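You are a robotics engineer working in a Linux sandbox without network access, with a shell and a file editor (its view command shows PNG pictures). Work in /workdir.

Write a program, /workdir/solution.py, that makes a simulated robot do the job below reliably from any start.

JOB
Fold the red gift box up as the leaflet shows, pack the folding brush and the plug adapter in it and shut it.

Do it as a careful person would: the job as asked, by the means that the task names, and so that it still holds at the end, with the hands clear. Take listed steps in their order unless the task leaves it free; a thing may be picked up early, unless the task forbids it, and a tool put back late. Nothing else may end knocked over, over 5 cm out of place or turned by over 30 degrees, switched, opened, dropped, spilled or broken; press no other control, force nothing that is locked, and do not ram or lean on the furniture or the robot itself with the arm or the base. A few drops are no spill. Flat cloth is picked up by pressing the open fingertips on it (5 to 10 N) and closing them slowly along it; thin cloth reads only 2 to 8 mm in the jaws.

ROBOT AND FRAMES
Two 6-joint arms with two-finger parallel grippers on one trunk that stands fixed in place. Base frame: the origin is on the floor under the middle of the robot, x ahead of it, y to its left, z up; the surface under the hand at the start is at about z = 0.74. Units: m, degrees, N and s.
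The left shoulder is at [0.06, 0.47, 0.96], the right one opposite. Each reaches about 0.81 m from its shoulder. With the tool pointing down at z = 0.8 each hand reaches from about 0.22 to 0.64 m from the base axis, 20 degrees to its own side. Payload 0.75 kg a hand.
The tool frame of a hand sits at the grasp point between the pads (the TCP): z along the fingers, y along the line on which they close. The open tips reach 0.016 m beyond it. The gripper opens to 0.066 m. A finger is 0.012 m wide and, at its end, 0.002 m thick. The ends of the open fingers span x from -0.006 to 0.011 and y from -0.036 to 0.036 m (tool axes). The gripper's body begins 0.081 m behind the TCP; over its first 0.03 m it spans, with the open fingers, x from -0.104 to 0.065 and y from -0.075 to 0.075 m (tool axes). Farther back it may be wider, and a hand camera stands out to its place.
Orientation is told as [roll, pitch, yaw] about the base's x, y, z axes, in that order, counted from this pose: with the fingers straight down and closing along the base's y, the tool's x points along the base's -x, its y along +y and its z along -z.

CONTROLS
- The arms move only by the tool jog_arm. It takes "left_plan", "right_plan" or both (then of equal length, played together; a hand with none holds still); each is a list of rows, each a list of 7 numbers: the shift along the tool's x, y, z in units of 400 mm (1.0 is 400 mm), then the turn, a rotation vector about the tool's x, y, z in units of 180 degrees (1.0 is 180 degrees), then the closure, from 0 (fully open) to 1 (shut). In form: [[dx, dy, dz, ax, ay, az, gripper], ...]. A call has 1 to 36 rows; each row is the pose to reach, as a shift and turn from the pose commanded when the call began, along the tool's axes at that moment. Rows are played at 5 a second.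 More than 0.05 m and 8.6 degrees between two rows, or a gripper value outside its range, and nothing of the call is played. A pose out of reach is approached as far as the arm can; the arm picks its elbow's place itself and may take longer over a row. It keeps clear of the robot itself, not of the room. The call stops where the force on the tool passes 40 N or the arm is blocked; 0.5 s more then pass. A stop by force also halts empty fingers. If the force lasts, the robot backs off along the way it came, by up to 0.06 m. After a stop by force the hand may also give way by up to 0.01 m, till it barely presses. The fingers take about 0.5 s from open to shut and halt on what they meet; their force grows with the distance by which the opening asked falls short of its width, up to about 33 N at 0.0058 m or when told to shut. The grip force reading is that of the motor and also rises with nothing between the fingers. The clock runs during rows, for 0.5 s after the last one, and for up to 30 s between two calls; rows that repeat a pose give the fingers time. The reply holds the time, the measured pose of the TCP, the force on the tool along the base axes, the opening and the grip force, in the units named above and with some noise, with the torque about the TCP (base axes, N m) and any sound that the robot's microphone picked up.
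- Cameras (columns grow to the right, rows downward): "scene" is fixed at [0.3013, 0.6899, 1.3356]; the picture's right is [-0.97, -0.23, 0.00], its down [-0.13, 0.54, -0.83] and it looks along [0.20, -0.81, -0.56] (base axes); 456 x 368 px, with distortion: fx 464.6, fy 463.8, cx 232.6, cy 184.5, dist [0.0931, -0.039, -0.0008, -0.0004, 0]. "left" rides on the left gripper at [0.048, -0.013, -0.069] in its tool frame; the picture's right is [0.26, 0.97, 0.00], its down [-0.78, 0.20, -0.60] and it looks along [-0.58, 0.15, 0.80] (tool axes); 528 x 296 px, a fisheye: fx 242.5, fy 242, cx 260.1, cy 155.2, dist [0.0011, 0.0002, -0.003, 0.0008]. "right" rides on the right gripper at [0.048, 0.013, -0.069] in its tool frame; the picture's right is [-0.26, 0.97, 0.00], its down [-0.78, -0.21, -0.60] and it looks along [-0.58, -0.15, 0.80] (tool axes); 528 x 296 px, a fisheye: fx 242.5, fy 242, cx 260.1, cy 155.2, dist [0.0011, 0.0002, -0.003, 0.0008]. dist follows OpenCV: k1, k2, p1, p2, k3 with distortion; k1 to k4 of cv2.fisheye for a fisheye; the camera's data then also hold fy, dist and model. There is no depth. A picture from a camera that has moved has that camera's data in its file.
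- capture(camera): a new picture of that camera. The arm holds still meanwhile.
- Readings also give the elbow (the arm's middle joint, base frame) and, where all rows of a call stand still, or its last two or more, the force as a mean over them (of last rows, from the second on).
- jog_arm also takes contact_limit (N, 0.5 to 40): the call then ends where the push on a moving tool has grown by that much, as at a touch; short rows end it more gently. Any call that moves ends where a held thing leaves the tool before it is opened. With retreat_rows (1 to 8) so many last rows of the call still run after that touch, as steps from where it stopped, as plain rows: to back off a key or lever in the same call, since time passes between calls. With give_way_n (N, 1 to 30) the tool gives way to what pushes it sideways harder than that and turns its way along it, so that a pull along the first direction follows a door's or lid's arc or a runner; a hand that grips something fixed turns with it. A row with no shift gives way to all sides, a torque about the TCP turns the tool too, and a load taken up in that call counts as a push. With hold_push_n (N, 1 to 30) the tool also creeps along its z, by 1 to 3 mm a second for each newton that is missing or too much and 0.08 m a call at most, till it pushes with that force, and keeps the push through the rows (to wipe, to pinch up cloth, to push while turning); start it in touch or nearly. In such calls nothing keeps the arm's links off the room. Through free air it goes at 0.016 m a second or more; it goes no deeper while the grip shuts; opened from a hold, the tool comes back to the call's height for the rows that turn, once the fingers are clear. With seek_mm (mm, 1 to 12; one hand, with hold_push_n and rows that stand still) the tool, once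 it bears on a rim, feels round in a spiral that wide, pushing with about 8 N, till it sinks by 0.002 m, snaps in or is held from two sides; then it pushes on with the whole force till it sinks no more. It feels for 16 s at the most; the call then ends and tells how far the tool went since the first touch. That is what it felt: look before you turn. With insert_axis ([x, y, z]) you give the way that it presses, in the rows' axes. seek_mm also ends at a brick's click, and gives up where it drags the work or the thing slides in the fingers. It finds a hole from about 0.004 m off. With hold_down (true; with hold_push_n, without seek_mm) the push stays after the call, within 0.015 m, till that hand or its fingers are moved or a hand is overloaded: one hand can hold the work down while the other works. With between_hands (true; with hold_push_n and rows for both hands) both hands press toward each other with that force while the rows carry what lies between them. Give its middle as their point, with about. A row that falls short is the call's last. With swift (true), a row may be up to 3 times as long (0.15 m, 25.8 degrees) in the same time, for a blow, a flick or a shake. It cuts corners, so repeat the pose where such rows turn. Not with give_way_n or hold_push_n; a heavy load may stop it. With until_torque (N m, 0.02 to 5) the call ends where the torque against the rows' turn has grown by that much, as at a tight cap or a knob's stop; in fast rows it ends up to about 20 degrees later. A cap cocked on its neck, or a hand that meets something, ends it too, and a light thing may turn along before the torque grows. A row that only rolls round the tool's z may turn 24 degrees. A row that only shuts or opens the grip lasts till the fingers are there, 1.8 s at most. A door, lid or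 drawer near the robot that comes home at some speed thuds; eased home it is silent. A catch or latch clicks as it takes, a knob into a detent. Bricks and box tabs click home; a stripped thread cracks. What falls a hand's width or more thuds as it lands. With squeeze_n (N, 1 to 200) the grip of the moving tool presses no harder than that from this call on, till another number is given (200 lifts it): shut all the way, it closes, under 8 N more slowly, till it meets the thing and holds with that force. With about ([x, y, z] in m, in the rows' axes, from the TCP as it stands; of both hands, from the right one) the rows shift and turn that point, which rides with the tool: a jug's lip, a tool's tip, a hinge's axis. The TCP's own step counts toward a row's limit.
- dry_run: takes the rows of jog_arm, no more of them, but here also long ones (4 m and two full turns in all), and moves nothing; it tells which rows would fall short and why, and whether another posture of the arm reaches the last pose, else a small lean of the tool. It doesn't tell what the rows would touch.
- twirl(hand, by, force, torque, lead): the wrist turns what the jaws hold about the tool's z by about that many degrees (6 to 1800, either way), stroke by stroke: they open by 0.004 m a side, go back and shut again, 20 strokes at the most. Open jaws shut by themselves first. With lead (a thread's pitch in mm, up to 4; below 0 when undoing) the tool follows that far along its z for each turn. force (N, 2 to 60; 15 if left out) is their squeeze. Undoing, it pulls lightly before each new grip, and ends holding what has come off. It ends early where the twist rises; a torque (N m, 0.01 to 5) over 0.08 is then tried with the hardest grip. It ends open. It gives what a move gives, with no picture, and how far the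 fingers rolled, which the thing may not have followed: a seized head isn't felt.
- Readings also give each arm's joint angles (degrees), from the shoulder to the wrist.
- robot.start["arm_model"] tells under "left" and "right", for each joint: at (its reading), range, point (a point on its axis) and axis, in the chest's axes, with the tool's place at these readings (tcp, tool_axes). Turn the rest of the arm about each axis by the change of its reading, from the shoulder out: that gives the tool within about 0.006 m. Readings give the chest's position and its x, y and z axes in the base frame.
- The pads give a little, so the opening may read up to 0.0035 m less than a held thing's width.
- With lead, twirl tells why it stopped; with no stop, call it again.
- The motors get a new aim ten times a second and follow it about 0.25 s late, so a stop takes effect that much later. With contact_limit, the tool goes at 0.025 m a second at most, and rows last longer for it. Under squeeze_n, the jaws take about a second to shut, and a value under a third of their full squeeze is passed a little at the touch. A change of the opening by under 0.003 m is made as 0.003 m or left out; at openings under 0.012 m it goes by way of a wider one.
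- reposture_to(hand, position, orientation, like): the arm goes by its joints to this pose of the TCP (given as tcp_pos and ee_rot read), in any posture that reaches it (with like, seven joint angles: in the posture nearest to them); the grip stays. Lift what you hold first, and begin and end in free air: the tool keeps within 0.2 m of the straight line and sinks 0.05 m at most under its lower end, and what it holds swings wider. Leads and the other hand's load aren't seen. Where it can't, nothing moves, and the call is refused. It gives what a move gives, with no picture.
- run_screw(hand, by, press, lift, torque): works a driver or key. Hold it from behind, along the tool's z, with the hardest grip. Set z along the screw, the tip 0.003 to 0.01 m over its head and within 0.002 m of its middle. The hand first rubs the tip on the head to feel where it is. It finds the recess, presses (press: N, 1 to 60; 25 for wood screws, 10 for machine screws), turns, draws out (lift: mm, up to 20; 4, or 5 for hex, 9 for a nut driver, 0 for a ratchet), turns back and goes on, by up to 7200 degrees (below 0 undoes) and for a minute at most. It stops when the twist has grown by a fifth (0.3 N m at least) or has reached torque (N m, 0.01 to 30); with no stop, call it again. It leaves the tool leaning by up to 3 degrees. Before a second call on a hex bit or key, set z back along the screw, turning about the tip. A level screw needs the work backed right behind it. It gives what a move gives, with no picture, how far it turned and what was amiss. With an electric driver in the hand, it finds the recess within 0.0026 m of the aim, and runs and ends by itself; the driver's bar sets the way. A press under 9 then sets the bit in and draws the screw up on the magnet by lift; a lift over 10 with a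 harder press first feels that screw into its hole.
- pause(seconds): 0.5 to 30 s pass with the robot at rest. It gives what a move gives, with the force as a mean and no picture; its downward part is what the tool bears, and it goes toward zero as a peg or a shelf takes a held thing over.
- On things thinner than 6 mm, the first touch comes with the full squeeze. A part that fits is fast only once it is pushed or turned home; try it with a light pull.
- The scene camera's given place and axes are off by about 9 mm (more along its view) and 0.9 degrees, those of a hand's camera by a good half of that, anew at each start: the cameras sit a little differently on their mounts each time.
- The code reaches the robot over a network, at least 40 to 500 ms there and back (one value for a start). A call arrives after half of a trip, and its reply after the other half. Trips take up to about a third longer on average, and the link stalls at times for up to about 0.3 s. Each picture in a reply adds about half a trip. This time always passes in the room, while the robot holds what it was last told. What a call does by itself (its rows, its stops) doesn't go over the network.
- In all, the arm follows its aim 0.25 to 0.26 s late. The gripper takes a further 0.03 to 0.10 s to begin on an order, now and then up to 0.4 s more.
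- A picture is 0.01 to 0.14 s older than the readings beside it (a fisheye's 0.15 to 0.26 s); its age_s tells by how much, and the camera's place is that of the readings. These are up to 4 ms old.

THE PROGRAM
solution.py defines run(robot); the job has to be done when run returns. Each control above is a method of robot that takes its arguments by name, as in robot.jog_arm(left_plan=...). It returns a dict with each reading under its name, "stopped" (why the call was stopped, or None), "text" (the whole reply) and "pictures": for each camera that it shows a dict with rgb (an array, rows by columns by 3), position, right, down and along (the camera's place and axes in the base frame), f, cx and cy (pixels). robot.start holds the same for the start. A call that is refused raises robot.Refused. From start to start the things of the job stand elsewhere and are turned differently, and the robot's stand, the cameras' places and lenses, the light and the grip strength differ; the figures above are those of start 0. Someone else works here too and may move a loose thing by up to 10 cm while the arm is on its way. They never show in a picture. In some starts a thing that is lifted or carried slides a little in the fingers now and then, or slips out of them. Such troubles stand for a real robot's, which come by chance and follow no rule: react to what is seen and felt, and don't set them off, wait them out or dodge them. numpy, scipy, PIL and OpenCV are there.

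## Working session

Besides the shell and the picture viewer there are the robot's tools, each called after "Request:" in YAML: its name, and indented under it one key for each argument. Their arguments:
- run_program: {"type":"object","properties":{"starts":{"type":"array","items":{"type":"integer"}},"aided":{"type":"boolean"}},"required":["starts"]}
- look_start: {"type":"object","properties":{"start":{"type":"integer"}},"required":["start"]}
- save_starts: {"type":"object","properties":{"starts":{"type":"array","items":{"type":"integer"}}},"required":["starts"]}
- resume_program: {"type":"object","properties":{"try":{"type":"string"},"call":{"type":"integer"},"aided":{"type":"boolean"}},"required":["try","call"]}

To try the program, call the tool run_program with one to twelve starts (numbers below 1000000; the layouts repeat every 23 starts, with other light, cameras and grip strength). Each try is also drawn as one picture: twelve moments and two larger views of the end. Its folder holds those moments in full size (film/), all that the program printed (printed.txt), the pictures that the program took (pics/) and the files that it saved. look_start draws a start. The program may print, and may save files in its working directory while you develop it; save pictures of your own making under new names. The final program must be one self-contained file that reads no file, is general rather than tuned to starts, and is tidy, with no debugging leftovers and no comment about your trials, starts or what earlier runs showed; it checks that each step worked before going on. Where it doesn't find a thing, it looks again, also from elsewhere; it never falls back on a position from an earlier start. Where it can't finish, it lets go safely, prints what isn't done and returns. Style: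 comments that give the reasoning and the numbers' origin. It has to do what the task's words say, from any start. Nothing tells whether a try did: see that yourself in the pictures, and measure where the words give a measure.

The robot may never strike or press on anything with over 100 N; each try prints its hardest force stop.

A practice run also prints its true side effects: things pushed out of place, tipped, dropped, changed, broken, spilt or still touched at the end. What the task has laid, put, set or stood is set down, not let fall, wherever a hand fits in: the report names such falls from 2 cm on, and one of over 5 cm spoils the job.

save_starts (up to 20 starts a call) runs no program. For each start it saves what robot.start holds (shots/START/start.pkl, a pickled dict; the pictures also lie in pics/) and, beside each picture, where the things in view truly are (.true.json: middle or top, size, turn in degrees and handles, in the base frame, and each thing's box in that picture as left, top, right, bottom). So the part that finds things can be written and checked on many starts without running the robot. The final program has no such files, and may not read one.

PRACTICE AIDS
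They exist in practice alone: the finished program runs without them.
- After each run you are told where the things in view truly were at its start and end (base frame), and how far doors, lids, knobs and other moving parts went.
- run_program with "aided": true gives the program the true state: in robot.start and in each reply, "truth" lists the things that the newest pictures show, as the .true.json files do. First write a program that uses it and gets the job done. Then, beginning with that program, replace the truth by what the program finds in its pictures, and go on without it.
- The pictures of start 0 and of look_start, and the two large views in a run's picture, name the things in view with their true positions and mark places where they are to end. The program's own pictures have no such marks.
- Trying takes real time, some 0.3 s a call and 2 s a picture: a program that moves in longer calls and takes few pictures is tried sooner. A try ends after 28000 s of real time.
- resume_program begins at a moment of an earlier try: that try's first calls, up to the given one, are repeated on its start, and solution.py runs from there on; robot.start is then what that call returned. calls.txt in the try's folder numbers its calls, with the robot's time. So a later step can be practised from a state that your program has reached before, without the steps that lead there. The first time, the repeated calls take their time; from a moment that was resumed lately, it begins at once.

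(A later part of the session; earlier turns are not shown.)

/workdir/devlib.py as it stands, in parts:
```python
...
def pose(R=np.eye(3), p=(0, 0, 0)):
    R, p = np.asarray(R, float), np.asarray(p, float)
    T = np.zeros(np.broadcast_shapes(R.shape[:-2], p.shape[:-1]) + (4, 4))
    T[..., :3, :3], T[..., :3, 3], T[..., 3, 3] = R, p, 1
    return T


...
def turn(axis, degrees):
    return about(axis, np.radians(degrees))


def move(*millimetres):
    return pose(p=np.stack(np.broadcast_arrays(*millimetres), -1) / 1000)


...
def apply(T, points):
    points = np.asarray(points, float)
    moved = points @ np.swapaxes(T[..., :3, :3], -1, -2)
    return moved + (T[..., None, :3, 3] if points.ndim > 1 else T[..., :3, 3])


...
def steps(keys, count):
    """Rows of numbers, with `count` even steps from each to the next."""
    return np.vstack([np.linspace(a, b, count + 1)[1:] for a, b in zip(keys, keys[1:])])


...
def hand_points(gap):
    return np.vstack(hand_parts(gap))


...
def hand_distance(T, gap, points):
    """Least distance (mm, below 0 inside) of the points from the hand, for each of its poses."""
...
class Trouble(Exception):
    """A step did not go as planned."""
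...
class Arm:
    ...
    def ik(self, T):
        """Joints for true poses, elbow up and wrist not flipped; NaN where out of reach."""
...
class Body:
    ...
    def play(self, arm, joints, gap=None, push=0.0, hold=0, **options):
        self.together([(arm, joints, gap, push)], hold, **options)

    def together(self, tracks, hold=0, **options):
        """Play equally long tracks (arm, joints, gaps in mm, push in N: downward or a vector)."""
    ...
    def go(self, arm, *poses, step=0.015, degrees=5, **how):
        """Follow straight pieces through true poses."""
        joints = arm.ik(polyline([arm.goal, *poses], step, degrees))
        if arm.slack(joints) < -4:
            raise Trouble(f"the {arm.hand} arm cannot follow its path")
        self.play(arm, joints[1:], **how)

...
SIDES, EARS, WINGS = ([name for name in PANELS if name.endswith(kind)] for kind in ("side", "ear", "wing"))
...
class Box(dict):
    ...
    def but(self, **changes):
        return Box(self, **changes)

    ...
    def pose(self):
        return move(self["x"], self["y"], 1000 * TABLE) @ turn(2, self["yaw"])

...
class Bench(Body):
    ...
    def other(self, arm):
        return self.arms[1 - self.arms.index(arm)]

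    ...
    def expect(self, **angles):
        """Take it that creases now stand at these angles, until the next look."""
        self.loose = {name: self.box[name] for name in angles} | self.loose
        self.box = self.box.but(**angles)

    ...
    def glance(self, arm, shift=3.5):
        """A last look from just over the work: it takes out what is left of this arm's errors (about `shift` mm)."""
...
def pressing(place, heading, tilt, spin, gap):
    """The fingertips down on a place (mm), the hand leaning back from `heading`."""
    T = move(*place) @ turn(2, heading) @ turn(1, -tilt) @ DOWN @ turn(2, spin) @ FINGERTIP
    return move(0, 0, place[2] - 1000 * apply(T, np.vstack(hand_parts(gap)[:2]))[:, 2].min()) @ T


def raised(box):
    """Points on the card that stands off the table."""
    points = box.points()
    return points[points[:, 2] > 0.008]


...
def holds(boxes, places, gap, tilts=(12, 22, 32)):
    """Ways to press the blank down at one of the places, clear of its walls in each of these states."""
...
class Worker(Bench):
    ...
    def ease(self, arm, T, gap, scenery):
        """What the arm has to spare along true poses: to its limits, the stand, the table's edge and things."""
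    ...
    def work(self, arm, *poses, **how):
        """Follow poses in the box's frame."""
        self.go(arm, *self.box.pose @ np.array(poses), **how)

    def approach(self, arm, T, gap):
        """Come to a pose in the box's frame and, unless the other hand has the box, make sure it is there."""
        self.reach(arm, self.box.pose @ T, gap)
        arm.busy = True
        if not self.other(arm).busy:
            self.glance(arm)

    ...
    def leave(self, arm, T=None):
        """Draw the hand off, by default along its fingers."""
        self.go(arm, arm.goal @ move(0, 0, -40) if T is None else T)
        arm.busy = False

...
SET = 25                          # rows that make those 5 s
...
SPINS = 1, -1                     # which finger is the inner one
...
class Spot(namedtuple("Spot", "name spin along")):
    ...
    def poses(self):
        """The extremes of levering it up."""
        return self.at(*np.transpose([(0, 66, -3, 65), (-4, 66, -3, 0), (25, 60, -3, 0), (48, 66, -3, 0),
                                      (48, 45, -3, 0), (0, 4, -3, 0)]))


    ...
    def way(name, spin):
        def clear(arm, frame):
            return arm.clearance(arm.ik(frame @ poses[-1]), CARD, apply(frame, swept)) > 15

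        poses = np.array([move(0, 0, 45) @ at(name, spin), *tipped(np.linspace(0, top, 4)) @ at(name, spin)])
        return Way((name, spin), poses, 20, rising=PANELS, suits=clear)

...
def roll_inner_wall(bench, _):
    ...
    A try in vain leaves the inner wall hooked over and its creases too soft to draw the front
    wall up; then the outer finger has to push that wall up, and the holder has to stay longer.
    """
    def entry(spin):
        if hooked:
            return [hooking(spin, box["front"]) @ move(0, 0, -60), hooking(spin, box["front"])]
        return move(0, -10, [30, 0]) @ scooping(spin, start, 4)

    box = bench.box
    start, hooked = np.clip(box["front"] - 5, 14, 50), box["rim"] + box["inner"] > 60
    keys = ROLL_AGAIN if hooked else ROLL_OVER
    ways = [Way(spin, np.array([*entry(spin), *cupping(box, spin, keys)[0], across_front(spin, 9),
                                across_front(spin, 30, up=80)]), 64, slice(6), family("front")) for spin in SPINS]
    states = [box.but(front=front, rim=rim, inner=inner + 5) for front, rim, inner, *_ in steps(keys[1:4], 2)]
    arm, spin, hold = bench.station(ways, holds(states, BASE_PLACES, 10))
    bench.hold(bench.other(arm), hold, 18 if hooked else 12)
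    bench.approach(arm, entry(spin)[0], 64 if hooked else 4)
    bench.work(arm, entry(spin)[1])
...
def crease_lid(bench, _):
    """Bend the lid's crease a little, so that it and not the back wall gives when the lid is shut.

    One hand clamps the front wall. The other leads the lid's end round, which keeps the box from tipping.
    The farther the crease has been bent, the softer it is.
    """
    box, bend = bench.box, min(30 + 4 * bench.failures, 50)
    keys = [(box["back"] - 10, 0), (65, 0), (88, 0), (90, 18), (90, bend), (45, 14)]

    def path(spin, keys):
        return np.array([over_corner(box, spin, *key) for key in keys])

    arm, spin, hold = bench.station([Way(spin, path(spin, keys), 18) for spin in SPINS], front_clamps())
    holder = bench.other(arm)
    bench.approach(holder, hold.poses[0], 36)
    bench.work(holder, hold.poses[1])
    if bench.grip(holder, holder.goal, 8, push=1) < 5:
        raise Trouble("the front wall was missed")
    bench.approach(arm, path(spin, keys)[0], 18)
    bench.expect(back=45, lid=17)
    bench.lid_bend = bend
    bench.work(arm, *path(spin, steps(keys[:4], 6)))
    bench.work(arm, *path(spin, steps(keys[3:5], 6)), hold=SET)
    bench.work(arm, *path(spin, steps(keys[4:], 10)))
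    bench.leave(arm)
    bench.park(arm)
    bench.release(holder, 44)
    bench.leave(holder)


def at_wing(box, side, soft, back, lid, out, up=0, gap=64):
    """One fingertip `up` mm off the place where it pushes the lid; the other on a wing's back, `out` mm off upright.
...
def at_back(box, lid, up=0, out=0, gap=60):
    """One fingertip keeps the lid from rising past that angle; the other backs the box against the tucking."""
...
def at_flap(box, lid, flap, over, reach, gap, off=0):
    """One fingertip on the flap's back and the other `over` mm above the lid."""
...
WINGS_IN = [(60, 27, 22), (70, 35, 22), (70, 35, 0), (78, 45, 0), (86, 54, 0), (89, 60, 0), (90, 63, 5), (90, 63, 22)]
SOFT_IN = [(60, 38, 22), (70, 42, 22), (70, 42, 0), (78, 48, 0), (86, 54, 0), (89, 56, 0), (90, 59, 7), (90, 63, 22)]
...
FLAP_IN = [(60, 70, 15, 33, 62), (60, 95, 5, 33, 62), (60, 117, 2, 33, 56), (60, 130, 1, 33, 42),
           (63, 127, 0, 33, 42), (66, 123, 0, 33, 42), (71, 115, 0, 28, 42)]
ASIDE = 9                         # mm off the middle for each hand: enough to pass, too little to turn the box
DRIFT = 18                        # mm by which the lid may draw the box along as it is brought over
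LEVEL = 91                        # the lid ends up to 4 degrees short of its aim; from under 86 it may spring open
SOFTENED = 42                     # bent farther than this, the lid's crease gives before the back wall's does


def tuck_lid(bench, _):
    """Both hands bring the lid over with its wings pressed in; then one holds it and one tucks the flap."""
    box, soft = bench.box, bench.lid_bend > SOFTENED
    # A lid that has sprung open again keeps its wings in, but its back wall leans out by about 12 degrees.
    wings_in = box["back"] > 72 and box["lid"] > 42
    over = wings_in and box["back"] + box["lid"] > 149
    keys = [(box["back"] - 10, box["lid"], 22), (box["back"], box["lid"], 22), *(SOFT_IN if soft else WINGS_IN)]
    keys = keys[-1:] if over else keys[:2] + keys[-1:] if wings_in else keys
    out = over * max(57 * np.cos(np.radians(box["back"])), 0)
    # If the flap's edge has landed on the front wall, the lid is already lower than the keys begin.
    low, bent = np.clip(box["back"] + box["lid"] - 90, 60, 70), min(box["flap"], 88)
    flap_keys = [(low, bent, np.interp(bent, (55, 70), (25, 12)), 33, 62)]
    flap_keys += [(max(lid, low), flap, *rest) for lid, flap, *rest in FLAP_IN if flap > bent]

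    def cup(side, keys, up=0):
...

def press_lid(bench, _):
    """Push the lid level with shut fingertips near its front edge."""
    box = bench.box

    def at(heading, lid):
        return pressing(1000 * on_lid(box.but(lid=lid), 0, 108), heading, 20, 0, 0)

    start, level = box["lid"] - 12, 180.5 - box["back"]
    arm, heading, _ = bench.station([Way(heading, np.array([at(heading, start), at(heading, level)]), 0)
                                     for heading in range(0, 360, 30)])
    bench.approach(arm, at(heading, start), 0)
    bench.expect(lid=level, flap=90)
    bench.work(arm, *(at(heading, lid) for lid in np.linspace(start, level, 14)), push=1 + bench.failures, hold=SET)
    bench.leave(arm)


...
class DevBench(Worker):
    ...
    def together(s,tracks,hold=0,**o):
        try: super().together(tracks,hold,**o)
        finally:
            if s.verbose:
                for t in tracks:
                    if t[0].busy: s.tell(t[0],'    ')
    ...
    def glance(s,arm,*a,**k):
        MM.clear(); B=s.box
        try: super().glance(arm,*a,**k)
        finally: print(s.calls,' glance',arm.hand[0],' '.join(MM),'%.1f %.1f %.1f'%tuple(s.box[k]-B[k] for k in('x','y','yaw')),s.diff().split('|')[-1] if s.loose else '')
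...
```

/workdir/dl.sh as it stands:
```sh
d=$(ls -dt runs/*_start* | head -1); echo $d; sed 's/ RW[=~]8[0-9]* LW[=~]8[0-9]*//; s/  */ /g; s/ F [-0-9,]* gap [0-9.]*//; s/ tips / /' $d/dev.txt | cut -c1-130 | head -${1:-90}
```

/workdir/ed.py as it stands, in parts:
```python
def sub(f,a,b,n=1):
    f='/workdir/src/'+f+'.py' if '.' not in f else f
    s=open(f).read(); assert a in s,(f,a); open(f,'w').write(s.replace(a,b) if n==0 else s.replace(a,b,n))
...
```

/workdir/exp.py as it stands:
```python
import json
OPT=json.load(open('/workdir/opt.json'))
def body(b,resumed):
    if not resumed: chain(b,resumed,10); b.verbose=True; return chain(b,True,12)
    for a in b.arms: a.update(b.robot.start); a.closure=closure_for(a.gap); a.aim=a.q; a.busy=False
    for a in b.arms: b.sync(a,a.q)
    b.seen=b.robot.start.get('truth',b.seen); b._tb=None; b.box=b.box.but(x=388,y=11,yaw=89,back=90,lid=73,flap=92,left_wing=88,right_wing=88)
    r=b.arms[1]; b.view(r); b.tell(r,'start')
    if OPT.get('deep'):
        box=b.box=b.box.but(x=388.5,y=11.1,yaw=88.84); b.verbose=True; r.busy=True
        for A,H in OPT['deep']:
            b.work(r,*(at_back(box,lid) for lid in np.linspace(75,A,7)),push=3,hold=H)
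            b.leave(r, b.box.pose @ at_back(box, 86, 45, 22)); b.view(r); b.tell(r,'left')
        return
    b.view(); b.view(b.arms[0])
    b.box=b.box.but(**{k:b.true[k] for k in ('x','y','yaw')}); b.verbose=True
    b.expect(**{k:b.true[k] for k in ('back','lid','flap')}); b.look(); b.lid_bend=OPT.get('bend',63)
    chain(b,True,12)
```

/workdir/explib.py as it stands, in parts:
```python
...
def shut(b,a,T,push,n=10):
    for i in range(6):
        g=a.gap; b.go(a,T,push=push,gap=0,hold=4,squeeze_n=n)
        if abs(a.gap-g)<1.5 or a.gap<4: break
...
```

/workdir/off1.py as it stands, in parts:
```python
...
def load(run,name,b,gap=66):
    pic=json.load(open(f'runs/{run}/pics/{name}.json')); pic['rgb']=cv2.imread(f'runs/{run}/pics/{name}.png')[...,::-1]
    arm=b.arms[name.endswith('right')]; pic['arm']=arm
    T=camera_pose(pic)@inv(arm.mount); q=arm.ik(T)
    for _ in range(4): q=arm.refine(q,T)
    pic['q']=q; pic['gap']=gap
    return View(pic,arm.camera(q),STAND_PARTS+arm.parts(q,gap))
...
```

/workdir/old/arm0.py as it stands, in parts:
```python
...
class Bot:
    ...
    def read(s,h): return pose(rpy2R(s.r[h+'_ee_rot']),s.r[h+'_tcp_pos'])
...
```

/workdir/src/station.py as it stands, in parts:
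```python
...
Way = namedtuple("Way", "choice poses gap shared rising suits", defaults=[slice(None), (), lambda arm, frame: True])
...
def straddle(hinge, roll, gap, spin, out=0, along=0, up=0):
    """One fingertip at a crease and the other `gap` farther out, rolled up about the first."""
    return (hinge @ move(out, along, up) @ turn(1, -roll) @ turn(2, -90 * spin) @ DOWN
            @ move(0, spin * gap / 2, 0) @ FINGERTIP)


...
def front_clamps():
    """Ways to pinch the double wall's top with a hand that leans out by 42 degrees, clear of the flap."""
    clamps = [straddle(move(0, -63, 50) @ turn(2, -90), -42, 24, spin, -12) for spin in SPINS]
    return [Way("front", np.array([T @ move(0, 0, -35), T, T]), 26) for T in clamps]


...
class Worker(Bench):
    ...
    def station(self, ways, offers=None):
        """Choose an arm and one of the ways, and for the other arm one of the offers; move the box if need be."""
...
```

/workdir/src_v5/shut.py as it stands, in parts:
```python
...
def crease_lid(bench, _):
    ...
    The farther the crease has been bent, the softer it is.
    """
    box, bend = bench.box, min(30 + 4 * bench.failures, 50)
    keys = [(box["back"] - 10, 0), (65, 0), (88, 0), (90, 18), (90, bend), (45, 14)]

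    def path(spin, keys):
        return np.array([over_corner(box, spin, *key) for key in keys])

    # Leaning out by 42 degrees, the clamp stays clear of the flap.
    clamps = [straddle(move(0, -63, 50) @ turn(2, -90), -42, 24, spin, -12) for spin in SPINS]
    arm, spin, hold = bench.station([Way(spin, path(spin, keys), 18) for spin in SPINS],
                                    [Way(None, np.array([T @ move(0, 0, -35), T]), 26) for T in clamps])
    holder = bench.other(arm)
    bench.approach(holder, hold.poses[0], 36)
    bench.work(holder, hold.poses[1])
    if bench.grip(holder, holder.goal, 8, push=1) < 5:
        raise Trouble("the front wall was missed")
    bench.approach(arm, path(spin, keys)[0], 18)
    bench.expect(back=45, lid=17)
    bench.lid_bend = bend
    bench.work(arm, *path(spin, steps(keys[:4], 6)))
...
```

Request:
resume_program:
  try: "142_start854652"
  call: 823
  aided: true

```text
start 854652: the program ran to its end; ended at 1652 s after 57 calls; force stops 0; side effects: none; picture: runs/149_start854652/film.png
truly, at the start (base frame, m): red gift box middle [0.351, -0.144, 0.741], turned 21.0 degrees; folding brush middle [0.553, 0.026, 0.75], turned 32.0 degrees; red gift box inside top [0.35, -0.142, 0.743], turned 21.0 degrees; plug adapter middle [0.57, -0.083, 0.751], turned -131.0 degrees; red gift box right lid wing middle [0.383, 0.071, 0.741], turned to 0.0 degrees (shut 90.0, open 0.0); red gift box lid flap middle [0.253, 0.109, 0.741], turned to -0.0 degrees (shut 90.0, open 0.0); red gift box lid middle [0.284, 0.029, 0.741], turned to -0.0 degrees (shut 90.0, open 0.0); short finger middle [0.465, 0.145, 0.76], turned -90.0 degrees; long finger middle [0.465, 0.195, 0.766], turned -90.0 degrees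; red gift box inner wall middle [0.408, -0.291, 0.741], turned to -0.0 degrees (shut 90.0, open 0.0); red gift box right back ear middle [0.429, -0.014, 0.741], turned to 0.0 degrees (shut 90.0, open 0.0); long finger middle [0.515, 0.145, 0.766], turned -90.0 degrees; red gift box back wall middle [0.316, -0.055, 0.741], turned to -0.0 degrees (shut 90.0, open 0.0); red gift box wall top middle [0.397, -0.262, 0.741], turned to -0.0 degrees (shut 90.0, open 0.0); short finger middle [0.515, 0.195, 0.76], turned -90.0 degrees; red gift box front wall middle [0.385, -0.232, 0.741], turned to -0.0 degrees (shut 90.0, open 0.0)
truly, at the end (base frame, m): red gift box middle [0.45, 0.011, 0.741], turned 90.0 degrees; plug adapter middle [0.466, -0.006, 0.754], turned 1.0 degrees; red gift box left lid wing middle [0.432, -0.078, 0.83], turned to 86.0 degrees (shut 90.0, open 0.0); red gift box right lid wing middle [0.431, 0.099, 0.83], turned to 85.8 degrees (shut 90.0, open 0.0); red gift box lid middle [0.414, 0.011, 0.842], turned to 54.6 degrees (shut 90.0, open 0.0); red gift box lid flap middle [0.477, 0.011, 0.875], turned to 76.6 degrees (shut 90.0, open 0.0); red gift box left back ear middle [0.387, -0.052, 0.77], turned to 88.8 degrees (shut 90.0, open 0.0); red gift box right back ear middle [0.386, 0.073, 0.77], turned to 88.8 degrees (shut 90.0, open 0.0); red gift box left side middle [0.45, -0.081, 0.77], turned to 89.2 degrees (shut 90.0, open 0.0); red gift box right side middle [0.45, 0.103, 0.77], turned to 89.1 degrees (shut 90.0, open 0.0); red gift box back wall middle [0.378, 0.011, 0.77], turned to 78.4 degrees (shut 90.0, open 0.0); short finger middle [0.465, 0.145, 0.76], turned -90.0 degrees; long finger middle [0.465, 0.195, 0.766], turned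 -90.0 degrees; red gift box wall top middle [0.514, 0.011, 0.799], turned to 81.0 degrees (shut 90.0, open 0.0); long finger middle [0.515, 0.145, 0.766], turned -90.0 degrees; short finger middle [0.515, 0.195, 0.76], turned -90.0 degrees
truly, parts that move: red gift box right lid wing turns from 90 (shut) to 0 (open) degrees: 0 at the start, 0 to 85.8 on the way, 85.8 at the end; red gift box lid flap turns from 90 (shut) to 0 (open) degrees: -0 at the start, -0 to 95.6 on the way, 76.6 at the end; red gift box lid turns from 90 (shut) to 0 (open) degrees: -0 at the start, -0 to 83.5 on the way, 54.6 at the end; red gift box inner wall turns from 90 (shut) to 0 (open) degrees: -0 at the start, -0 to 98.2 on the way, 98.2 at the end; red gift box right back ear turns from 90 (shut) to 0 (open) degrees: 0 at the start, 0 to 88.8 on the way, 88.8 at the end; red gift box back wall turns from 90 (shut) to 0 (open) degrees: -0 at the start, -0 to 90.4 on the way, 78.4 at the end; red gift box wall top turns from 90 (shut) to 0 (open) degrees: -0 at the start, -0 to 81 on the way, 81 at the end; red gift box front wall turns from 90 (shut) to 0 (open) degrees: -0 at the start, -0 to 89.6 on the way, 89.6 at the end
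```

```bash
cd /workdir; sh dl.sh 50
```

```text
runs/149_start854652
762 start r off -0,-0,1 -108.8,113.0,230.9 -144.9,58.2,231.0 (391 11 89.0) back=78 lid=54 flap=77 RW~70 LW=86
770 look 0.004 0.004 0.004 (392 10 89.1) back=77 lid=56 flap=76 | err 0 -1 -0.0 
== 10 tuck the wings and the flap in
770 station L None
774 glance l 0.019 0.2 0.5 0.1 
778 l off -2,1,0 106.1,9.5,111.2 43.8,17.4,131.6 (393 11 89.1) back=78 lid=55 flap=77
778 r off 1,1,1 -46.2,17.6,131.7 -108.5,9.2,111.7 (393 11 89.1) back=78 lid=55 flap=77
779 l off -2,1,1 107.1,37.9,85.5 44.8,40.1,107.1 (450 11 90.3) back=78 lid=55 flap=77
779 r off -0,1,0 -46.6,41.2,106.6 -109.1,41.6,85.2 (450 11 90.3) back=78 lid=55 flap=77
780 r off 2,-0,0 -44.4,51.4,128.7 -106.5,48.4,107.6 (450 11 90.3) back=78 lid=55 flap=77
781 r off 1,0,0 -45.4,52.5,178.6 -107.6,49.2,157.6 (450 11 90.2) back=78 lid=55 flap=77
782 r off 1,0,-1 -7.4,140.8,126.8 -8.0,94.9,164.9 (450 11 90.0) back=78 lid=55 flap=77
784 r off 1,1,0 -7.9,142.0,78.3 -8.3,95.9,116.3 (450 11 90.0) back=78 lid=55 flap=77
785 glance r 0.035 0.0 0.0 0.0 err -58 -0 -0.8 lid+8 RW+4 LW+4 back+12
Starting the step over: the box is not where it was.
786 l off -0,1,1 120.7,29.1,122.3 58.2,30.6,143.7 (450 11 90.0) back=78 lid=55 flap=77
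788 r off 1,1,0 -7.7,143.8,76.2 -8.4,93.4,118.3 (450 11 90.0) back=78 lid=55 flap=77
789 r off 0,-1,0 -21.2,166.1,104.8 -22.1,115.7,146.9 (450 11 90.0) back=78 lid=55 flap=77
796 look 0.005 0.005 0.005 (451 10 89.8) back=78 lid=55 flap=77 RW=90 LW=88 | err 0 -1 -0.2 RW+4
Starting the step over: the box cannot be taken hold of to move it.
802 look 0.003 0.003 (451 10 90.0) back=78 lid=56 flap=77 RW=90 LW=88 | err 1 -1 0.1 RW+4
Starting the step over: the box cannot be taken hold of to move it.
804 look 0.003 0.003 (452 10 90.1) back=77 lid=56 flap=77 RW=90 LW=88 | err 1 -1 0.1 RW+4
Starting the step over: the box cannot be taken hold of to move it.
806 look 0.003 0.003 (452 10 89.9) back=77 lid=56 flap=77 RW=90 LW=88 | err 1 -1 -0.0 RW+4
Starting the step over: the box cannot be taken hold of to move it.
808 look 0.003 0.003 (452 10 90.1) back=77 lid=56 flap=77 RW=90 LW=88 | err 1 -1 0.1 RW+4
Starting the step over: the box cannot be taken hold of to move it.
810 look 0.003 0.003 (452 10 90.0) back=77 lid=56 flap=77 RW=90 LW=88 | err 1 -1 0.0 RW+4
Starting the step over: the box cannot be taken hold of to move it.
812 look 0.003 0.003 (452 10 90.0) back=77 lid=56 flap=77 RW=90 LW=88 | err 2 -1 0.0 RW+4
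Starting the step over: the box cannot be taken hold of to move it.
814 look 0.003 0.003 (452 10 90.0) back=77 lid=56 flap=78 RW=90 LW=88 | err 2 -1 0.1 RW+4
Starting the step over: the box cannot be taken hold of to move it.
816 look 0.004 0.004 (452 10 90.0) back=77 lid=56 flap=77 RW=90 LW=88 | err 2 -1 0.0 RW+4
Traceback (most recent call last):
 File "/workdir/devlib.py", line 2657, in run
 try: body(b,robot.start['time_s']>0.5)
 ~~~~^^^^^^^^^^^^^^^^^^^^^^^^^^^^^
 File "/workdir/devlib.py", line 2677, in body
 chain(b,True,12)
 ~~~~~^^^^^^^^^^^
 File "/workdir/devlib.py", line 2652, in chain
 print('==',k,what); b.persist(step,names,done); b.stage=k+1; b.mark('s%d'%(k+1))
 ~~~~~~~~~^^^^^^^^^^^^^^^^^
 File "/workdir/devlib.py", line 1634, in persist
 raise Trouble(f"it did not work with: {', '.join(todo)}".replace("_", " "))
devlib.Trouble: it did not work with: flap, lid
```

Request:
resume_program:
  try: "142_start854652"
  call: 900
  aided: true

```text
start 854652: the program ran to its end; ended at 1730 s after 27 calls; force stops 0; side effects: none; picture: runs/150_start854652/film.png
truly, at the start (base frame, m): red gift box middle [0.351, -0.144, 0.741], turned 21.0 degrees; folding brush middle [0.553, 0.026, 0.75], turned 32.0 degrees; red gift box inside top [0.35, -0.142, 0.743], turned 21.0 degrees; plug adapter middle [0.57, -0.083, 0.751], turned -131.0 degrees; red gift box right lid wing middle [0.383, 0.071, 0.741], turned to 0.0 degrees (shut 90.0, open 0.0); red gift box lid flap middle [0.253, 0.109, 0.741], turned to -0.0 degrees (shut 90.0, open 0.0); red gift box lid middle [0.284, 0.029, 0.741], turned to -0.0 degrees (shut 90.0, open 0.0); short finger middle [0.465, 0.145, 0.76], turned -90.0 degrees; long finger middle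 [0.465, 0.195, 0.766], turned -90.0 degrees; red gift box inner wall middle [0.408, -0.291, 0.741], turned to -0.0 degrees (shut 90.0, open 0.0); red gift box right back ear middle [0.429, -0.014, 0.741], turned to 0.0 degrees (shut 90.0, open 0.0); long finger middle [0.515, 0.145, 0.766], turned -90.0 degrees; red gift box back wall middle [0.316, -0.055, 0.741], turned to -0.0 degrees (shut 90.0, open 0.0); red gift box wall top middle [0.397, -0.262, 0.741], turned to -0.0 degrees (shut 90.0, open 0.0); short finger middle [0.515, 0.195, 0.76], turned -90.0 degrees; red gift box front wall middle [0.385, -0.232, 0.741], turned to -0.0 degrees (shut 90.0, open 0.0)
truly, at the end (base frame, m): red gift box middle [0.469, 0.032, 0.741], turned 91.0 degrees; plug adapter middle [0.483, 0.017, 0.754], turned 1.0 degrees; red gift box left lid wing middle [0.454, -0.057, 0.829], turned to 86.2 degrees (shut 90.0, open 0.0); red gift box right lid wing middle [0.45, 0.12, 0.829], turned to 85.9 degrees (shut 90.0, open 0.0); red gift box lid middle [0.435, 0.031, 0.842], turned to 54.9 degrees (shut 90.0, open 0.0); red gift box lid flap middle [0.498, 0.032, 0.873], turned to 76.5 degrees (shut 90.0, open 0.0); red gift box left back ear middle [0.406, -0.032, 0.77], turned to 88.9 degrees (shut 90.0, open 0.0); red gift box right back ear middle [0.404, 0.093, 0.77], turned to 88.8 degrees (shut 90.0, open 0.0); red gift box left side middle [0.471, -0.06, 0.77], turned to 89.2 degrees (shut 90.0, open 0.0); red gift box back wall middle [0.397, 0.03, 0.77], turned to 79.4 degrees (shut 90.0, open 0.0); red gift box right side middle [0.467, 0.123, 0.77], turned to 89.1 degrees (shut 90.0, open 0.0); short finger middle [0.465, 0.145, 0.76], turned -90.0 degrees;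 long finger middle [0.465, 0.195, 0.766], turned -90.0 degrees; long finger middle [0.515, 0.145, 0.766], turned -90.0 degrees; red gift box wall top middle [0.532, 0.033, 0.799], turned to 81.0 degrees (shut 90.0, open 0.0); short finger middle [0.515, 0.195, 0.76], turned -90.0 degrees
truly, parts that move: red gift box right lid wing turns from 90 (shut) to 0 (open) degrees: 0 at the start, 0 to 87.7 on the way, 85.9 at the end; red gift box lid flap turns from 90 (shut) to 0 (open) degrees: -0 at the start, -0 to 130.5 on the way, 76.5 at the end; red gift box lid turns from 90 (shut) to 0 (open) degrees: -0 at the start, -0 to 74.5 on the way, 54.9 at the end; red gift box inner wall turns from 90 (shut) to 0 (open) degrees: -0 at the start, -0 to 98.2 on the way, 98.1 at the end; red gift box right back ear turns from 90 (shut) to 0 (open) degrees: 0 at the start, 0 to 90.2 on the way, 88.8 at the end; red gift box back wall turns from 90 (shut) to 0 (open) degrees: -0 at the start, -0 to 86.8 on the way, 79.4 at the end; red gift box wall top turns from 90 (shut) to 0 (open) degrees: -0 at the start, -0 to 81 on the way, 81 at the end; red gift box front wall turns from 90 (shut) to 0 (open) degrees: -0 at the start, -0 to 89.6 on the way, 89.6 at the end
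```

```bash
cd /workdir; sh dl.sh 60
```

```text
runs/150_start854652
762 start r off -0,-0,0 -97.9,137.2,254.2 -140.0,86.3,254.2 (469 32 91.3) back=79 lid=55 flap=76
768 look 0.009 0.009 0.009 (469 30 91.0) back=80 lid=55 flap=77 | err 0 -1 -0.3 
== 10 tuck the wings and the flap in
Starting the step over: the box cannot be taken hold of to move it.
770 look 0.010 0.010 (469 30 91.0) back=79 lid=55 flap=77 | err 0 -1 -0.3 
Starting the step over: the box cannot be taken hold of to move it.
772 look 0.010 0.010 (469 30 90.9) back=79 lid=55 flap=77 | err 0 -1 -0.4 
Starting the step over: the box cannot be taken hold of to move it.
774 look 0.010 0.010 (469 30 91.1) back=79 lid=55 flap=77 | err 0 -1 -0.2 
Starting the step over: the box cannot be taken hold of to move it.
776 look 0.010 0.010 (469 30 91.0) back=79 lid=55 flap=77 | err 0 -1 -0.2 
Starting the step over: the box cannot be taken hold of to move it.
778 look 0.010 0.010 (469 31 91.1) back=79 lid=55 flap=77 | err 0 -1 -0.2 
Starting the step over: the box cannot be taken hold of to move it.
780 look 0.010 0.010 (469 30 90.9) back=79 lid=55 flap=77 | err 0 -1 -0.4 
Starting the step over: the box cannot be taken hold of to move it.
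782 look 0.010 0.010 (469 31 91.1) back=79 lid=55 flap=77 | err 0 -1 -0.2 
Starting the step over: the box cannot be taken hold of to move it.
784 look 0.010 0.010 (469 31 91.1) back=79 lid=55 flap=77 | err 0 -1 -0.2 
Starting the step over: the box cannot be taken hold of to move it.
786 look 0.010 0.010 (469 31 91.0) back=79 lid=55 flap=77 | err 0 -1 -0.2 
Traceback (most recent call last):
 File "/workdir/devlib.py", line 2657, in run
 try: body(b,robot.start['time_s']>0.5)
 ~~~~^^^^^^^^^^^^^^^^^^^^^^^^^^^^^
 File "/workdir/devlib.py", line 2677, in body
 chain(b,True,12)
 ~~~~~^^^^^^^^^^^
 File "/workdir/devlib.py", line 2652, in chain
 print('==',k,what); b.persist(step,names,done); b.stage=k+1; b.mark('s%d'%(k+1))
 ~~~~~~~~~^^^^^^^^^^^^^^^^^
 File "/workdir/devlib.py", line 1634, in persist
 raise Trouble(f"it did not work with: {', '.join(todo)}".replace("_", " "))
devlib.Trouble: it did not work with: flap, lid
```

```bash
cd /workdir && cp src_v5/station.py src/station.py && cat > e.py <<'E'
from ed import *
sub('shut','''    arm, spin, hold = bench.station([Way(spin, path(spin, keys), 18) for spin in SPINS], front_clamps())
''','''    # Leaning out by 42 degrees, the clamp stays clear of the flap.
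    clamps = [straddle(move(0, -63, 50) @ turn(2, -90), -42, 24, spin, -12) for spin in SPINS]
    arm, spin, hold = bench.station([Way(spin, path(spin, keys), 18) for spin in SPINS],
                                    [Way(None, np.array([T @ move(0, 0, -35), T]), 26) for T in clamps])
''')
sub('shut','''    box, soft = bench.box, bench.lid_bend > SOFTENED
''','''    box = bench.box
''')
sub('shut','''    over = wings_in and box["back"] + box["lid"] > 149
''','''    over, soft = wings_in and box["back"] + box["lid"] > 149, bench.lid_bend > SOFTENED and not wings_in
''')
E
python e.py; sh mk.sh exp.py
```

```text
(no output)
```

Request:
resume_program:
  try: "142_start854652"
  call: 823
  aided: true

```text
start 854652: the program ran to its end; ended at 1743 s after 107 calls; force stops 1, the hardest at 40 N; side effects: none; picture: runs/151_start854652/film.png
truly, at the start (base frame, m): red gift box middle [0.351, -0.144, 0.741], turned 21.0 degrees; folding brush middle [0.553, 0.026, 0.75], turned 32.0 degrees; red gift box inside top [0.35, -0.142, 0.743], turned 21.0 degrees; plug adapter middle [0.57, -0.083, 0.751], turned -131.0 degrees; red gift box right lid wing middle [0.383, 0.071, 0.741], turned to 0.0 degrees (shut 90.0, open 0.0); red gift box lid flap middle [0.253, 0.109, 0.741], turned to -0.0 degrees (shut 90.0, open 0.0); red gift box lid middle [0.284, 0.029, 0.741], turned to -0.0 degrees (shut 90.0, open 0.0); short finger middle [0.465, 0.145, 0.76], turned -90.0 degrees; long finger middle [0.465, 0.195, 0.766], turned -90.0 degrees; red gift box inner wall middle [0.408, -0.291, 0.741], turned to -0.0 degrees (shut 90.0, open 0.0); red gift box right back ear middle [0.429, -0.014, 0.741], turned to 0.0 degrees (shut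 90.0, open 0.0); long finger middle [0.515, 0.145, 0.766], turned -90.0 degrees; red gift box back wall middle [0.316, -0.055, 0.741], turned to -0.0 degrees (shut 90.0, open 0.0); red gift box wall top middle [0.397, -0.262, 0.741], turned to -0.0 degrees (shut 90.0, open 0.0); short finger middle [0.515, 0.195, 0.76], turned -90.0 degrees; red gift box front wall middle [0.385, -0.232, 0.741], turned to -0.0 degrees (shut 90.0, open 0.0)
truly, at the end (base frame, m): red gift box middle [0.447, 0.011, 0.741], turned 90.0 degrees; folding brush middle [0.43, 0.015, 0.753], turned -95.0 degrees; red gift box inside top [0.445, 0.011, 0.743], turned 90.0 degrees; plug adapter middle [0.469, -0.007, 0.754], turned -2.0 degrees; red gift box left lid wing middle [0.412, -0.077, 0.837], turned to 86.0 degrees (shut 90.0, open 0.0); red gift box right lid wing middle [0.413, 0.1, 0.837], turned to 86.0 degrees (shut 90.0, open 0.0); red gift box lid flap middle [0.45, 0.011, 0.889], turned to 76.2 degrees (shut 90.0, open 0.0); red gift box lid middle [0.393, 0.012, 0.846], turned to 54.8 degrees (shut 90.0, open 0.0); red gift box right back ear middle [0.383, 0.074, 0.77], turned to 88.3 degrees (shut 90.0, open 0.0); red gift box left back ear middle [0.382, -0.05, 0.77], turned to 88.3 degrees (shut 90.0, open 0.0); red gift box left side middle [0.446, -0.08, 0.77], turned to 89.8 degrees (shut 90.0, open 0.0); red gift box right side middle [0.447, 0.103, 0.77], turned to 89.8 degrees (shut 90.0, open 0.0); red gift box back wall middle [0.37, 0.012, 0.768], turned to 68.6 degrees (shut 90.0, open 0.0); short finger middle [0.465, 0.145, 0.76], turned -90.0 degrees; long finger middle [0.465, 0.195, 0.766], turned -90.0 degrees; red gift box wall top middle [0.51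, 0.011, 0.799], turned to 81.3 degrees (shut 90.0, open 0.0)
truly, parts that move: red gift box right lid wing turns from 90 (shut) to 0 (open) degrees: 0 at the start, 0 to 99.5 on the way, 86 at the end; red gift box lid flap turns from 90 (shut) to 0 (open) degrees: -0 at the start, -0 to 91.7 on the way, 76.2 at the end; red gift box lid turns from 90 (shut) to 0 (open) degrees: -0 at the start, -0 to 57.2 on the way, 54.8 at the end; red gift box inner wall turns from 90 (shut) to 0 (open) degrees: -0 at the start, -0 to 99.1 on the way, 97.9 at the end; red gift box right back ear turns from 90 (shut) to 0 (open) degrees: 0 at the start, 0 to 88.8 on the way, 88.3 at the end; red gift box back wall turns from 90 (shut) to 0 (open) degrees: -0 at the start, -0 to 78.3 on the way, 68.6 at the end; red gift box wall top turns from 90 (shut) to 0 (open) degrees: -0 at the start, -0 to 81.3 on the way, 81.3 at the end; red gift box front wall turns from 90 (shut) to 0 (open) degrees: -0 at the start, -0 to 89.7 on the way, 89.6 at the end
```

```bash
cd /workdir; sh dl.sh 45
```

```text
runs/151_start854652
762 start r off -0,0,1 -108.6,113.0,231.0 -144.8,58.1,231.1 (391 11 89.1) back=78 lid=54 flap=77
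770 look 0.004 0.004 0.004 (391 10 89.1) back=78 lid=56 flap=76 | err -0 -1 0.0 
== 10 tuck the wings and the flap in
770 station L None
774 glance l 0.006 0.6 0.1 0.6 
778 l off -2,1,2 105.9,-8.4,124.7 43.6,-11.4,146.4 (392 11 89.0) back=78 lid=55 flap=77
778 r off 1,-1,2 -46.2,-14.9,146.4 -108.2,-13.6,124.8 (392 11 89.0) back=78 lid=55 flap=77
779 l off -1,0,1 108.2,-38.2,90.8 46.0,-48.1,110.5 (392 11 88.9) back~78 lid=55 flap=92
779 r off -0,0,0 -47.2,-49.7,109.8 -109.4,-41.3,90.5 (392 11 88.9) back~78 lid=55 flap=92
780 r off 0,-1,-1 -46.2,-69.4,125.8 -108.4,-58.3,107.6 (392 11 88.9) back~78 lid=55 flap=92
781 r off -1,-1,-1 -47.1,-70.2,175.1 -109.4,-58.9,157.6 (392 11 89.0) back~78 lid=55 flap=92
782 r off -1,-15,13 -33.3,4.6,155.8 -17.8,-37.2,194.0 (288 -0 66.7) back~78 lid=50 flap=91 RW=79 LW=80
 784 NOTE stopped in row 7 (right hand): the force on the tool passed its limit at 40 N (the readings are from after the stop); th
784 r off 0,0,0 -33.0,2.0,156.7 -22.3,-40.3,197.1 (313 47 70.8) back~78 lid=50 flap=87 RW=69 LW=70
Starting the step over: the arm was stopped: stopped in row 7 (right hand): the force on the tool passed its limit at 40 N (the re
785 l off -2,-1,8 123.5,-99.4,133.3 67.4,-127.8,153.4 (312 46 71.2) back~78 lid=53 flap=82 RW=69 LW=70
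787 r off -1,3,-2 -33.4,6.9,152.2 -21.2,-40.3,196.7 (312 45 71.1) back=61 lid=57 flap=84 RW=69 LW=70
788 r off 0,4,4 -56.9,26.8,184.2 -45.1,-20.3,228.8 (312 46 71.0) back~61 lid=46 flap=77 RW=69 LW=70
795 look 0.006 0.006 0.006 (310 45 71.2) back=51 lid=44 flap=76 RW=73 LW=90 | err -2 -0 0.1 LW+20 RFE-4 RW+4
799 glance l 0.000 0.3 -0.1 0.0 
800 l off 1,0,0 -0.1,-48.4,15.2 -0.1,-75.5,15.3 (312 45 71.1) back=50 lid=46 flap~77 RW=69 LW~70
801 l off 1,0,-1 0.2,-59.3,13.6 0.2,-67.9,13.7 (310 46 71.1) back=49 lid=45 flap~77 RW~69 LW~70
802 l off 1,0,-1 0.0,-59.3,13.5 0.0,-67.9,13.6 (310 46 71.2) back=49 lid=45 flap~77 RW~69 LW~70
802 grip l off 1,0,-1 0.0,-59.3,13.5 0.0,-67.9,13.6 (310 46 71.2) back=49 lid=45 flap~77 RW~69 LW~70
803 l off 0,1,-0 0.1,-59.1,14.6 0.0,-67.7,14.6 (368 11 89.5) back=49 lid~45 flap=77 RW~69 LW~70
804 l off 1,0,0 1.6,-49.9,15.3 1.6,-76.3,15.3 (369 11 89.5) back=49 lid~45 flap=77 RW~69 LW~70
805 l off -1,-1,1 0.1,-51.3,74.3 0.1,-77.7,74.5 (369 11 89.5) back=49 lid=45 flap=77 RW~69 LW~70
812 look 0.003 0.003 (368 10 89.2) back=50 lid=44 flap=76 RW=73 LW=90 | err -1 -1 -0.3 LW+20 RW+4
812 shifted (368 10 89.2) back=50 lid=44 flap=76 RW=73 LW=90 | err -1 -1 -0.3 LW+20 RW+4
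812 station L None
816 glance l 0.024 -1.0 0.5 0.4 
820 l off -2,1,1 106.3,81.5,133.3 44.6,99.5,144.7 (369 11 89.4) back=51 lid=45 flap=77 RW=69 LW=70
820 r off 0,0,1 -46.9,98.9,144.3 -109.2,80.4,133.0 (369 11 89.4) back=51 lid=45 flap=77 RW=69 LW=70
821 l off -1,0,1 106.9,69.8,136.9 45.1,87.4,148.7 (369 11 89.4) back=54 lid=46 flap=77 RW=69 LW=70
821 r off 0,1,-0 -46.9,87.7,147.6 -109.1,69.2,135.8 (369 11 89.4) back=54 lid=46 flap=77 RW=69 LW=70
822 l off -1,-0,2 106.5,40.7,133.1 44.8,55.0,149.1 (369 11 89.5) back=62 lid=52 flap=77 RW=69 LW=70
822 r off 1,1,-0 -45.8,56.1,146.7 -108.1,41.2,130.8 (369 11 89.5) back=62 lid=52 flap=77 RW=69 LW=70
823 l off 2,-0,-1 87.4,20.5,107.7 47.7,55.8,146.4 (369 11 89.6) back=62 lid=54 flap=77 RW=93 LW=94
823 r off -1,-1,-1 -49.6,54.1,145.1 -88.0,20.5,108.1 (369 11 89.6) back=62 lid=54 flap=77 RW=93 LW=94
824 l off 1,-1,1 85.3,19.8,94.8 47.4,44.1,138.9 (388 12 90.0) back=66 lid=56 flap=76 RW=96 LW=96
824 r off -0,-1,0 -49.3,45.0,138.4 -87.5,21.3,93.7 (388 12 90.0) back=66 lid=56 flap=76 RW=96 LW=96
825 l off -0,-1,1 85.1,40.7,75.9 47.3,53.8,124.6 (424 11 90.0) back=65 lid=56 flap=76 RW=97 LBE=95 LW=97
825 r off -1,-1,1 -49.1,54.6,124.2 -87.5,42.4,75.2 (424 11 90.0) back=65 lid=56 flap=76 RW=97 LBE=95 LW=97
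826 l off -1,-2,3 84.3,42.6,70.0 46.3,51.6,120.0 (430 11 89.6) back=68 lid=56 flap=76 RW=100 LBE=119 LW=99
826 r off 0,-1,3 -48.1,52.4,119.7 -85.9,43.7,69.6 (430 11 89.6) back=68 lid=56 flap=76 RW=100 LBE=119 LW=99
```

```bash
cd /workdir && cp src_v5/shut.py src/shut.py && python - <<'E'
s=open('src/shut.py').read()
i=s.index('def tuck_lid'); j=s.index('def press_lid')
new='''def bar_front(bench, arm):
    """Stand the shut fingertips on the table just before the front wall, so that the box cannot slide away."""
    box, scenery = bench.box, bench.scenery()
    ways = holds([box, box.but(back=90, lid=62)], [(ASIDE, y) for y in (-75, -78, -82)], 0, (22, 32, 42))
    ways = [way for way in ways if bench.ease(arm, box.pose @ way.poses, 0, scenery) > 2]
    if not ways:
        raise Trouble("there is no room for a finger before the box")
    hand = apply(at_back(box, 62), hand_points(60))
    bench.hold(arm, max(ways, key=lambda way: min(hand_distance(way.poses[1], 0, hand), 30)
                        + 1000 * apply(way.poses[1], hand_points(0))[:, [1, 2]].T[0][:1].max()), 1)


def tuck_lid(bench, _):
    """Both hands bring the lid over with its wings pressed in; then one holds it and one tucks the flap."""
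    box, soft = bench.box, bench.lid_bend > SOFTENED
    wings_in = box["back"] > 72 and box["lid"] > 42
    # If such a lid has sprung open again, its back wall leans out and its wings ride on the back ears.
    lean = 57 * np.cos(np.radians(box["back"])) * (wings_in and box["back"] < 85)
    keys = [(box["back"] - 10, box["lid"], 22), (box["back"], box["lid"], 22), *(SOFT_IN if soft else WINGS_IN)]
    keys = keys[-1:] if wings_in else keys
    # If the flap's edge has landed on the front wall, the lid is already lower than the keys begin.
    low, bent = np.clip(box["back"] + box["lid"] - 90, 60, 70), min(box["flap"], 88)
    flap_keys = [(low, bent, np.interp(bent, (55, 70), (25, 12)), 33, 62)]
    flap_keys += [(max(lid, low), flap, *rest) for lid, flap, *rest in FLAP_IN if flap > bent]

    def cup(side, keys, up=0):
        return np.array([at_wing(box, side, soft, *key, up) for key in keys])

    def course(side, ending):
        """A hand's whole way; the end of it also for a box that the lid has drawn along."""
        ending = np.array([*cup(side, keys[-1:], 25), *ending])
        return np.array([*cup(side, keys), *ending, *move(0, -DRIFT * (not wings_in), 0) @ ending[::-1]])

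    tucking = [at_flap(box, *flap_keys[0], off=5), *(at_flap(box, *key) for key in flap_keys)]
    first = min(box["lid"] - 2, low + 2) if lean else low + 2
    backing = [at_back(box, first, 30, 15 + lean), at_back(box, first, 5, 12 + lean), at_back(box, first),
               at_back(box, low + 2), at_back(box, LEVEL)]
    tucker = bench.station([Way(None, course(1, tucking), 64, slice(0))], [Way(None, course(-1, backing), 64)])[0]
    backer = bench.other(tucker)
    if lean:
        bar_front(bench, tucker)
    elif not wings_in:
        bench.approach(tucker, cup(1, keys)[0], 64)
        bench.approach(backer, cup(-1, keys)[0], 64)
        bench.expect(back=90, lid=63, **dict.fromkeys(WINGS, 90))
        bench.lid_bend = keys[-1][1]
        for k in range(len(keys) - 1):
            bench.together([(arm, arm.ik(bench.box.pose @ cup(side, steps(keys[k:k + 2], 7))), None, 0.0)
                            for side, arm in ((1, tucker), (-1, backer))], hold=1)
        bench.work(backer, *cup(-1, keys[-1:], 25))
    bench.approach(backer, backing[0], 60)
    bench.expect(back=90, lid=low + 3)
    if not wings_in:
        bench.glance(backer, shift=DRIFT / 2.5)
    bench.work(backer, *backing[1:4], step=0.005, hold=1)
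    if (backer.now - backer.goal)[2, 3] > 0.008:
        raise Trouble("the finger did not get behind the box")
    if lean:
        bench.leave(tucker)
    elif not wings_in:
        bench.work(tucker, *cup(1, keys[-1:], 25))
    bench.approach(tucker, tucking[0], 62)
    bench.expect(lid=88, flap=92)
    inward = bench.box.pose[:3, 1]
    for start, end in zip(flap_keys, flap_keys[1:]):
        push = 2 * inward * (end[1] > 80) - 3 * Z * (end[2] < 1)
        leg = steps([start, end], 5)
        joints = tucker.ik(bench.box.pose @ np.array([at_flap(box, *key) for key in leg]))
        bench.play(tucker, joints, gap=leg[:, -1], push=push, hold=1)
    # The flap's edge is only 10 mm down yet: the lid would spring up with the finger that leaves it.
    bench.work(backer, at_back(box, 73), step=0.003, push=2, hold=1)
    away = pose(p=0.01 * (Z - inward)) @ tucker.goal
    bench.go(tucker, away, move(0, 0, 25) @ away, step=0.005, gap=62)
    bench.leave(tucker)
    bench.work(backer, *(at_back(box, lid) for lid in np.linspace(75, LEVEL, 8)), push=3, hold=SET)
    bench.leave(backer, bench.box.pose @ at_back(box, 86, 45, 22))


'''
s=s[:i]+new+s[j:]
s=s.replace('SOFTENED = 42 ','LEVEL = 92                        # the lid ends up to 4 degrees short of its aim; from under 86 it may spring open\nSOFTENED = 42 ')
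open('src/shut.py','w').write(s)
E
sh mk.sh exp.py; sed -n 1,54p src/shape.py; python - <<'E'
import devlib,pickle; from devlib import *
b=pickle.load(open('runs/143_start854652/ck_s10_759.pkl','rb'))
B=b.box.but(x=391,y=11,yaw=89,back=78,lid=55,flap=77,left_wing=88,right_wing=88)
for y in (-73,-75,-78,-82,-86):
  for z in (0,):
    W=holds([B,B.but(back=90,lid=62)],[(9,y)],0,(12,22,32,42,52)); 
    E=[(round(b.ease(b.arms[0],B.pose@w.poses,0,b.scenery())),np.round(w.poses[1][:3,2],2),np.round(w.poses[1][:3,0],1)) for w in W]
    print(y,len(W),[e for e in E if e[0]>0][:4])
E
```

```text
# ---------------------------------------------------------- the hand's shape
# In the tool frame, in mm, from the robot's data and its outline in the scene camera.
# The fingers are pyramids that end at z = 16. The blocks (lowest and highest corner) are
# the rail, the motor and the two camera brackets.

BLOCKS = np.array([[(-32, -76, -100), (30, 76, -71)], [(-40, -28, -230), (28, 28, -100)],
                   [(-115, -24, -135), (-40, 24, -95)], [(30, -24, -92), (62, 24, -70)]], float)
FINGERTIP = move(-3, 0, -16)      # from the middle of the fingers' ends to the TCP
STAND = 0.18, 0.845               # the robot keeps its hands out of x and z both below these


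def lattice(low, high, step):
    """Points (m) on the edges of a block (mm)."""
    ticks = [np.linspace(a, b, int(np.ceil((b - a) / step)) + 1) for a, b in zip(low, high)]
    grid = np.stack(np.meshgrid(*ticks), -1).reshape(-1, 3)
    return grid[((grid == low) | (grid == high)).sum(1) >= 2] / 1000


BLOCK_POINTS = [lattice(*block, 20) for block in BLOCKS]
STAND_PARTS = [lattice((0, y, 760), (160, y + 100, 820), 40) for y in range(-500, 500, 100)]
LINK_POINTS = lattice((-35, -35, 0), (35, 35, 300), 35)


def hand_parts(gap):
    """Points that span the two fingers and the blocks."""
    back = np.array([0, 22, 44, 66, 87.0])
    w = np.minimum(back, 66)
    finger = np.vstack([np.c_[3 - 0.05 * w + side * (6 + 0.33 * w), gap / 2 + outer * (2 + 0.38 * w), 16 - back]
                        for side in (1, -1) for outer in (0, 1)]) / 1000
    return [finger, finger * (1, -1, 1), *BLOCK_POINTS]


def hand_points(gap):
    return np.vstack(hand_parts(gap))


def block(a, b, c):
    """Distance from a block, given how far a point lies outside of it along each axis."""
    outside = np.sqrt(np.maximum(a, 0) ** 2 + np.maximum(b, 0) ** 2 + np.maximum(c, 0) ** 2)
    return outside + np.minimum(np.maximum(np.maximum(a, b), c), 0)


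def hand_distance(T, gap, points):
    """Least distance (mm, below 0 inside) of the points from the hand, for each of its poses."""
    x, y, z = np.moveaxis(apply(inv(T), points).astype(np.float32) * 1000, -1, 0)
    w, y = np.clip(16 - z, 0, 66), np.abs(y)
    out = y - np.asarray(gap)[..., None] / 2
    d = block(0.95 * (np.abs(x - 3 + 0.05 * w) - 6 - 0.33 * w), np.maximum(-out, 0.93 * (out - 2 - 0.38 * w)),
              np.maximum(z - 16, -71 - z))
    for (x0, _, z0), (x1, y1, z1) in BLOCKS:
        d = np.minimum(d, block(np.maximum(x0 - x, x - x1), y - y1, np.maximum(z0 - z, z - z1)))
    return d.min(-1, initial=999)Traceback (most recent call last):
  File "<stdin>", line 7, in <module>
TypeError: type numpy.ndarray doesn't define __round__ method
```

```bash
cd /workdir && python - <<'E'
import devlib,pickle; from devlib import *
b=pickle.load(open('runs/143_start854652/ck_s10_759.pkl','rb'))
for X0 in (391,420):
 B=b.box.but(x=X0,y=11,yaw=89,back=78,lid=55,flap=77,left_wing=88,right_wing=88)
 walls=np.vstack([raised(B),raised(B.but(back=90,lid=62))])
 hand=apply(at_back(B,62),hand_points(60))
 for x,y,z in ((9,-73,0),(9,-78,0),(9,-84,0),(30,-76,0),(50,-74,0),(9,-76,25),(30,-76,25),(50,-74,25)):
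    R=[]
    for h,t,s in product(range(0,360,15),(22,32,42,52),(0,90,180,270)):
        T=pressing((x,y,z),h,t,s,0); P=np.array([T@move(0,0,-30),T])
        c=hand_distance(P,0,walls).min()
        if c>1:
            e=float(np.min(b.ease(b.arms[0],B.pose@P,0,b.scenery())))
            if e>2: R.append((round(float(c),1),round(e),h,t,s,round(float(hand_distance(T,0,hand)))))
    print(X0,(x,y,z),len(R),sorted(R)[::-1][:3])
E
```

```text
391 (9, -73, 0) 0 []
391 (9, -78, 0) 0 []
391 (9, -84, 0) 0 []
391 (30, -76, 0) 0 []
391 (50, -74, 0) 0 []
391 (9, -76, 25) 0 []
391 (30, -76, 25) 0 []
391 (50, -74, 25) 0 []
420 (9, -73, 0) 0 []
420 (9, -78, 0) 0 []
420 (9, -84, 0) 0 []
420 (30, -76, 0) 0 []
420 (50, -74, 0) 0 []
420 (9, -76, 25) 0 []
420 (30, -76, 25) 0 []
420 (50, -74, 25) 0 []
```

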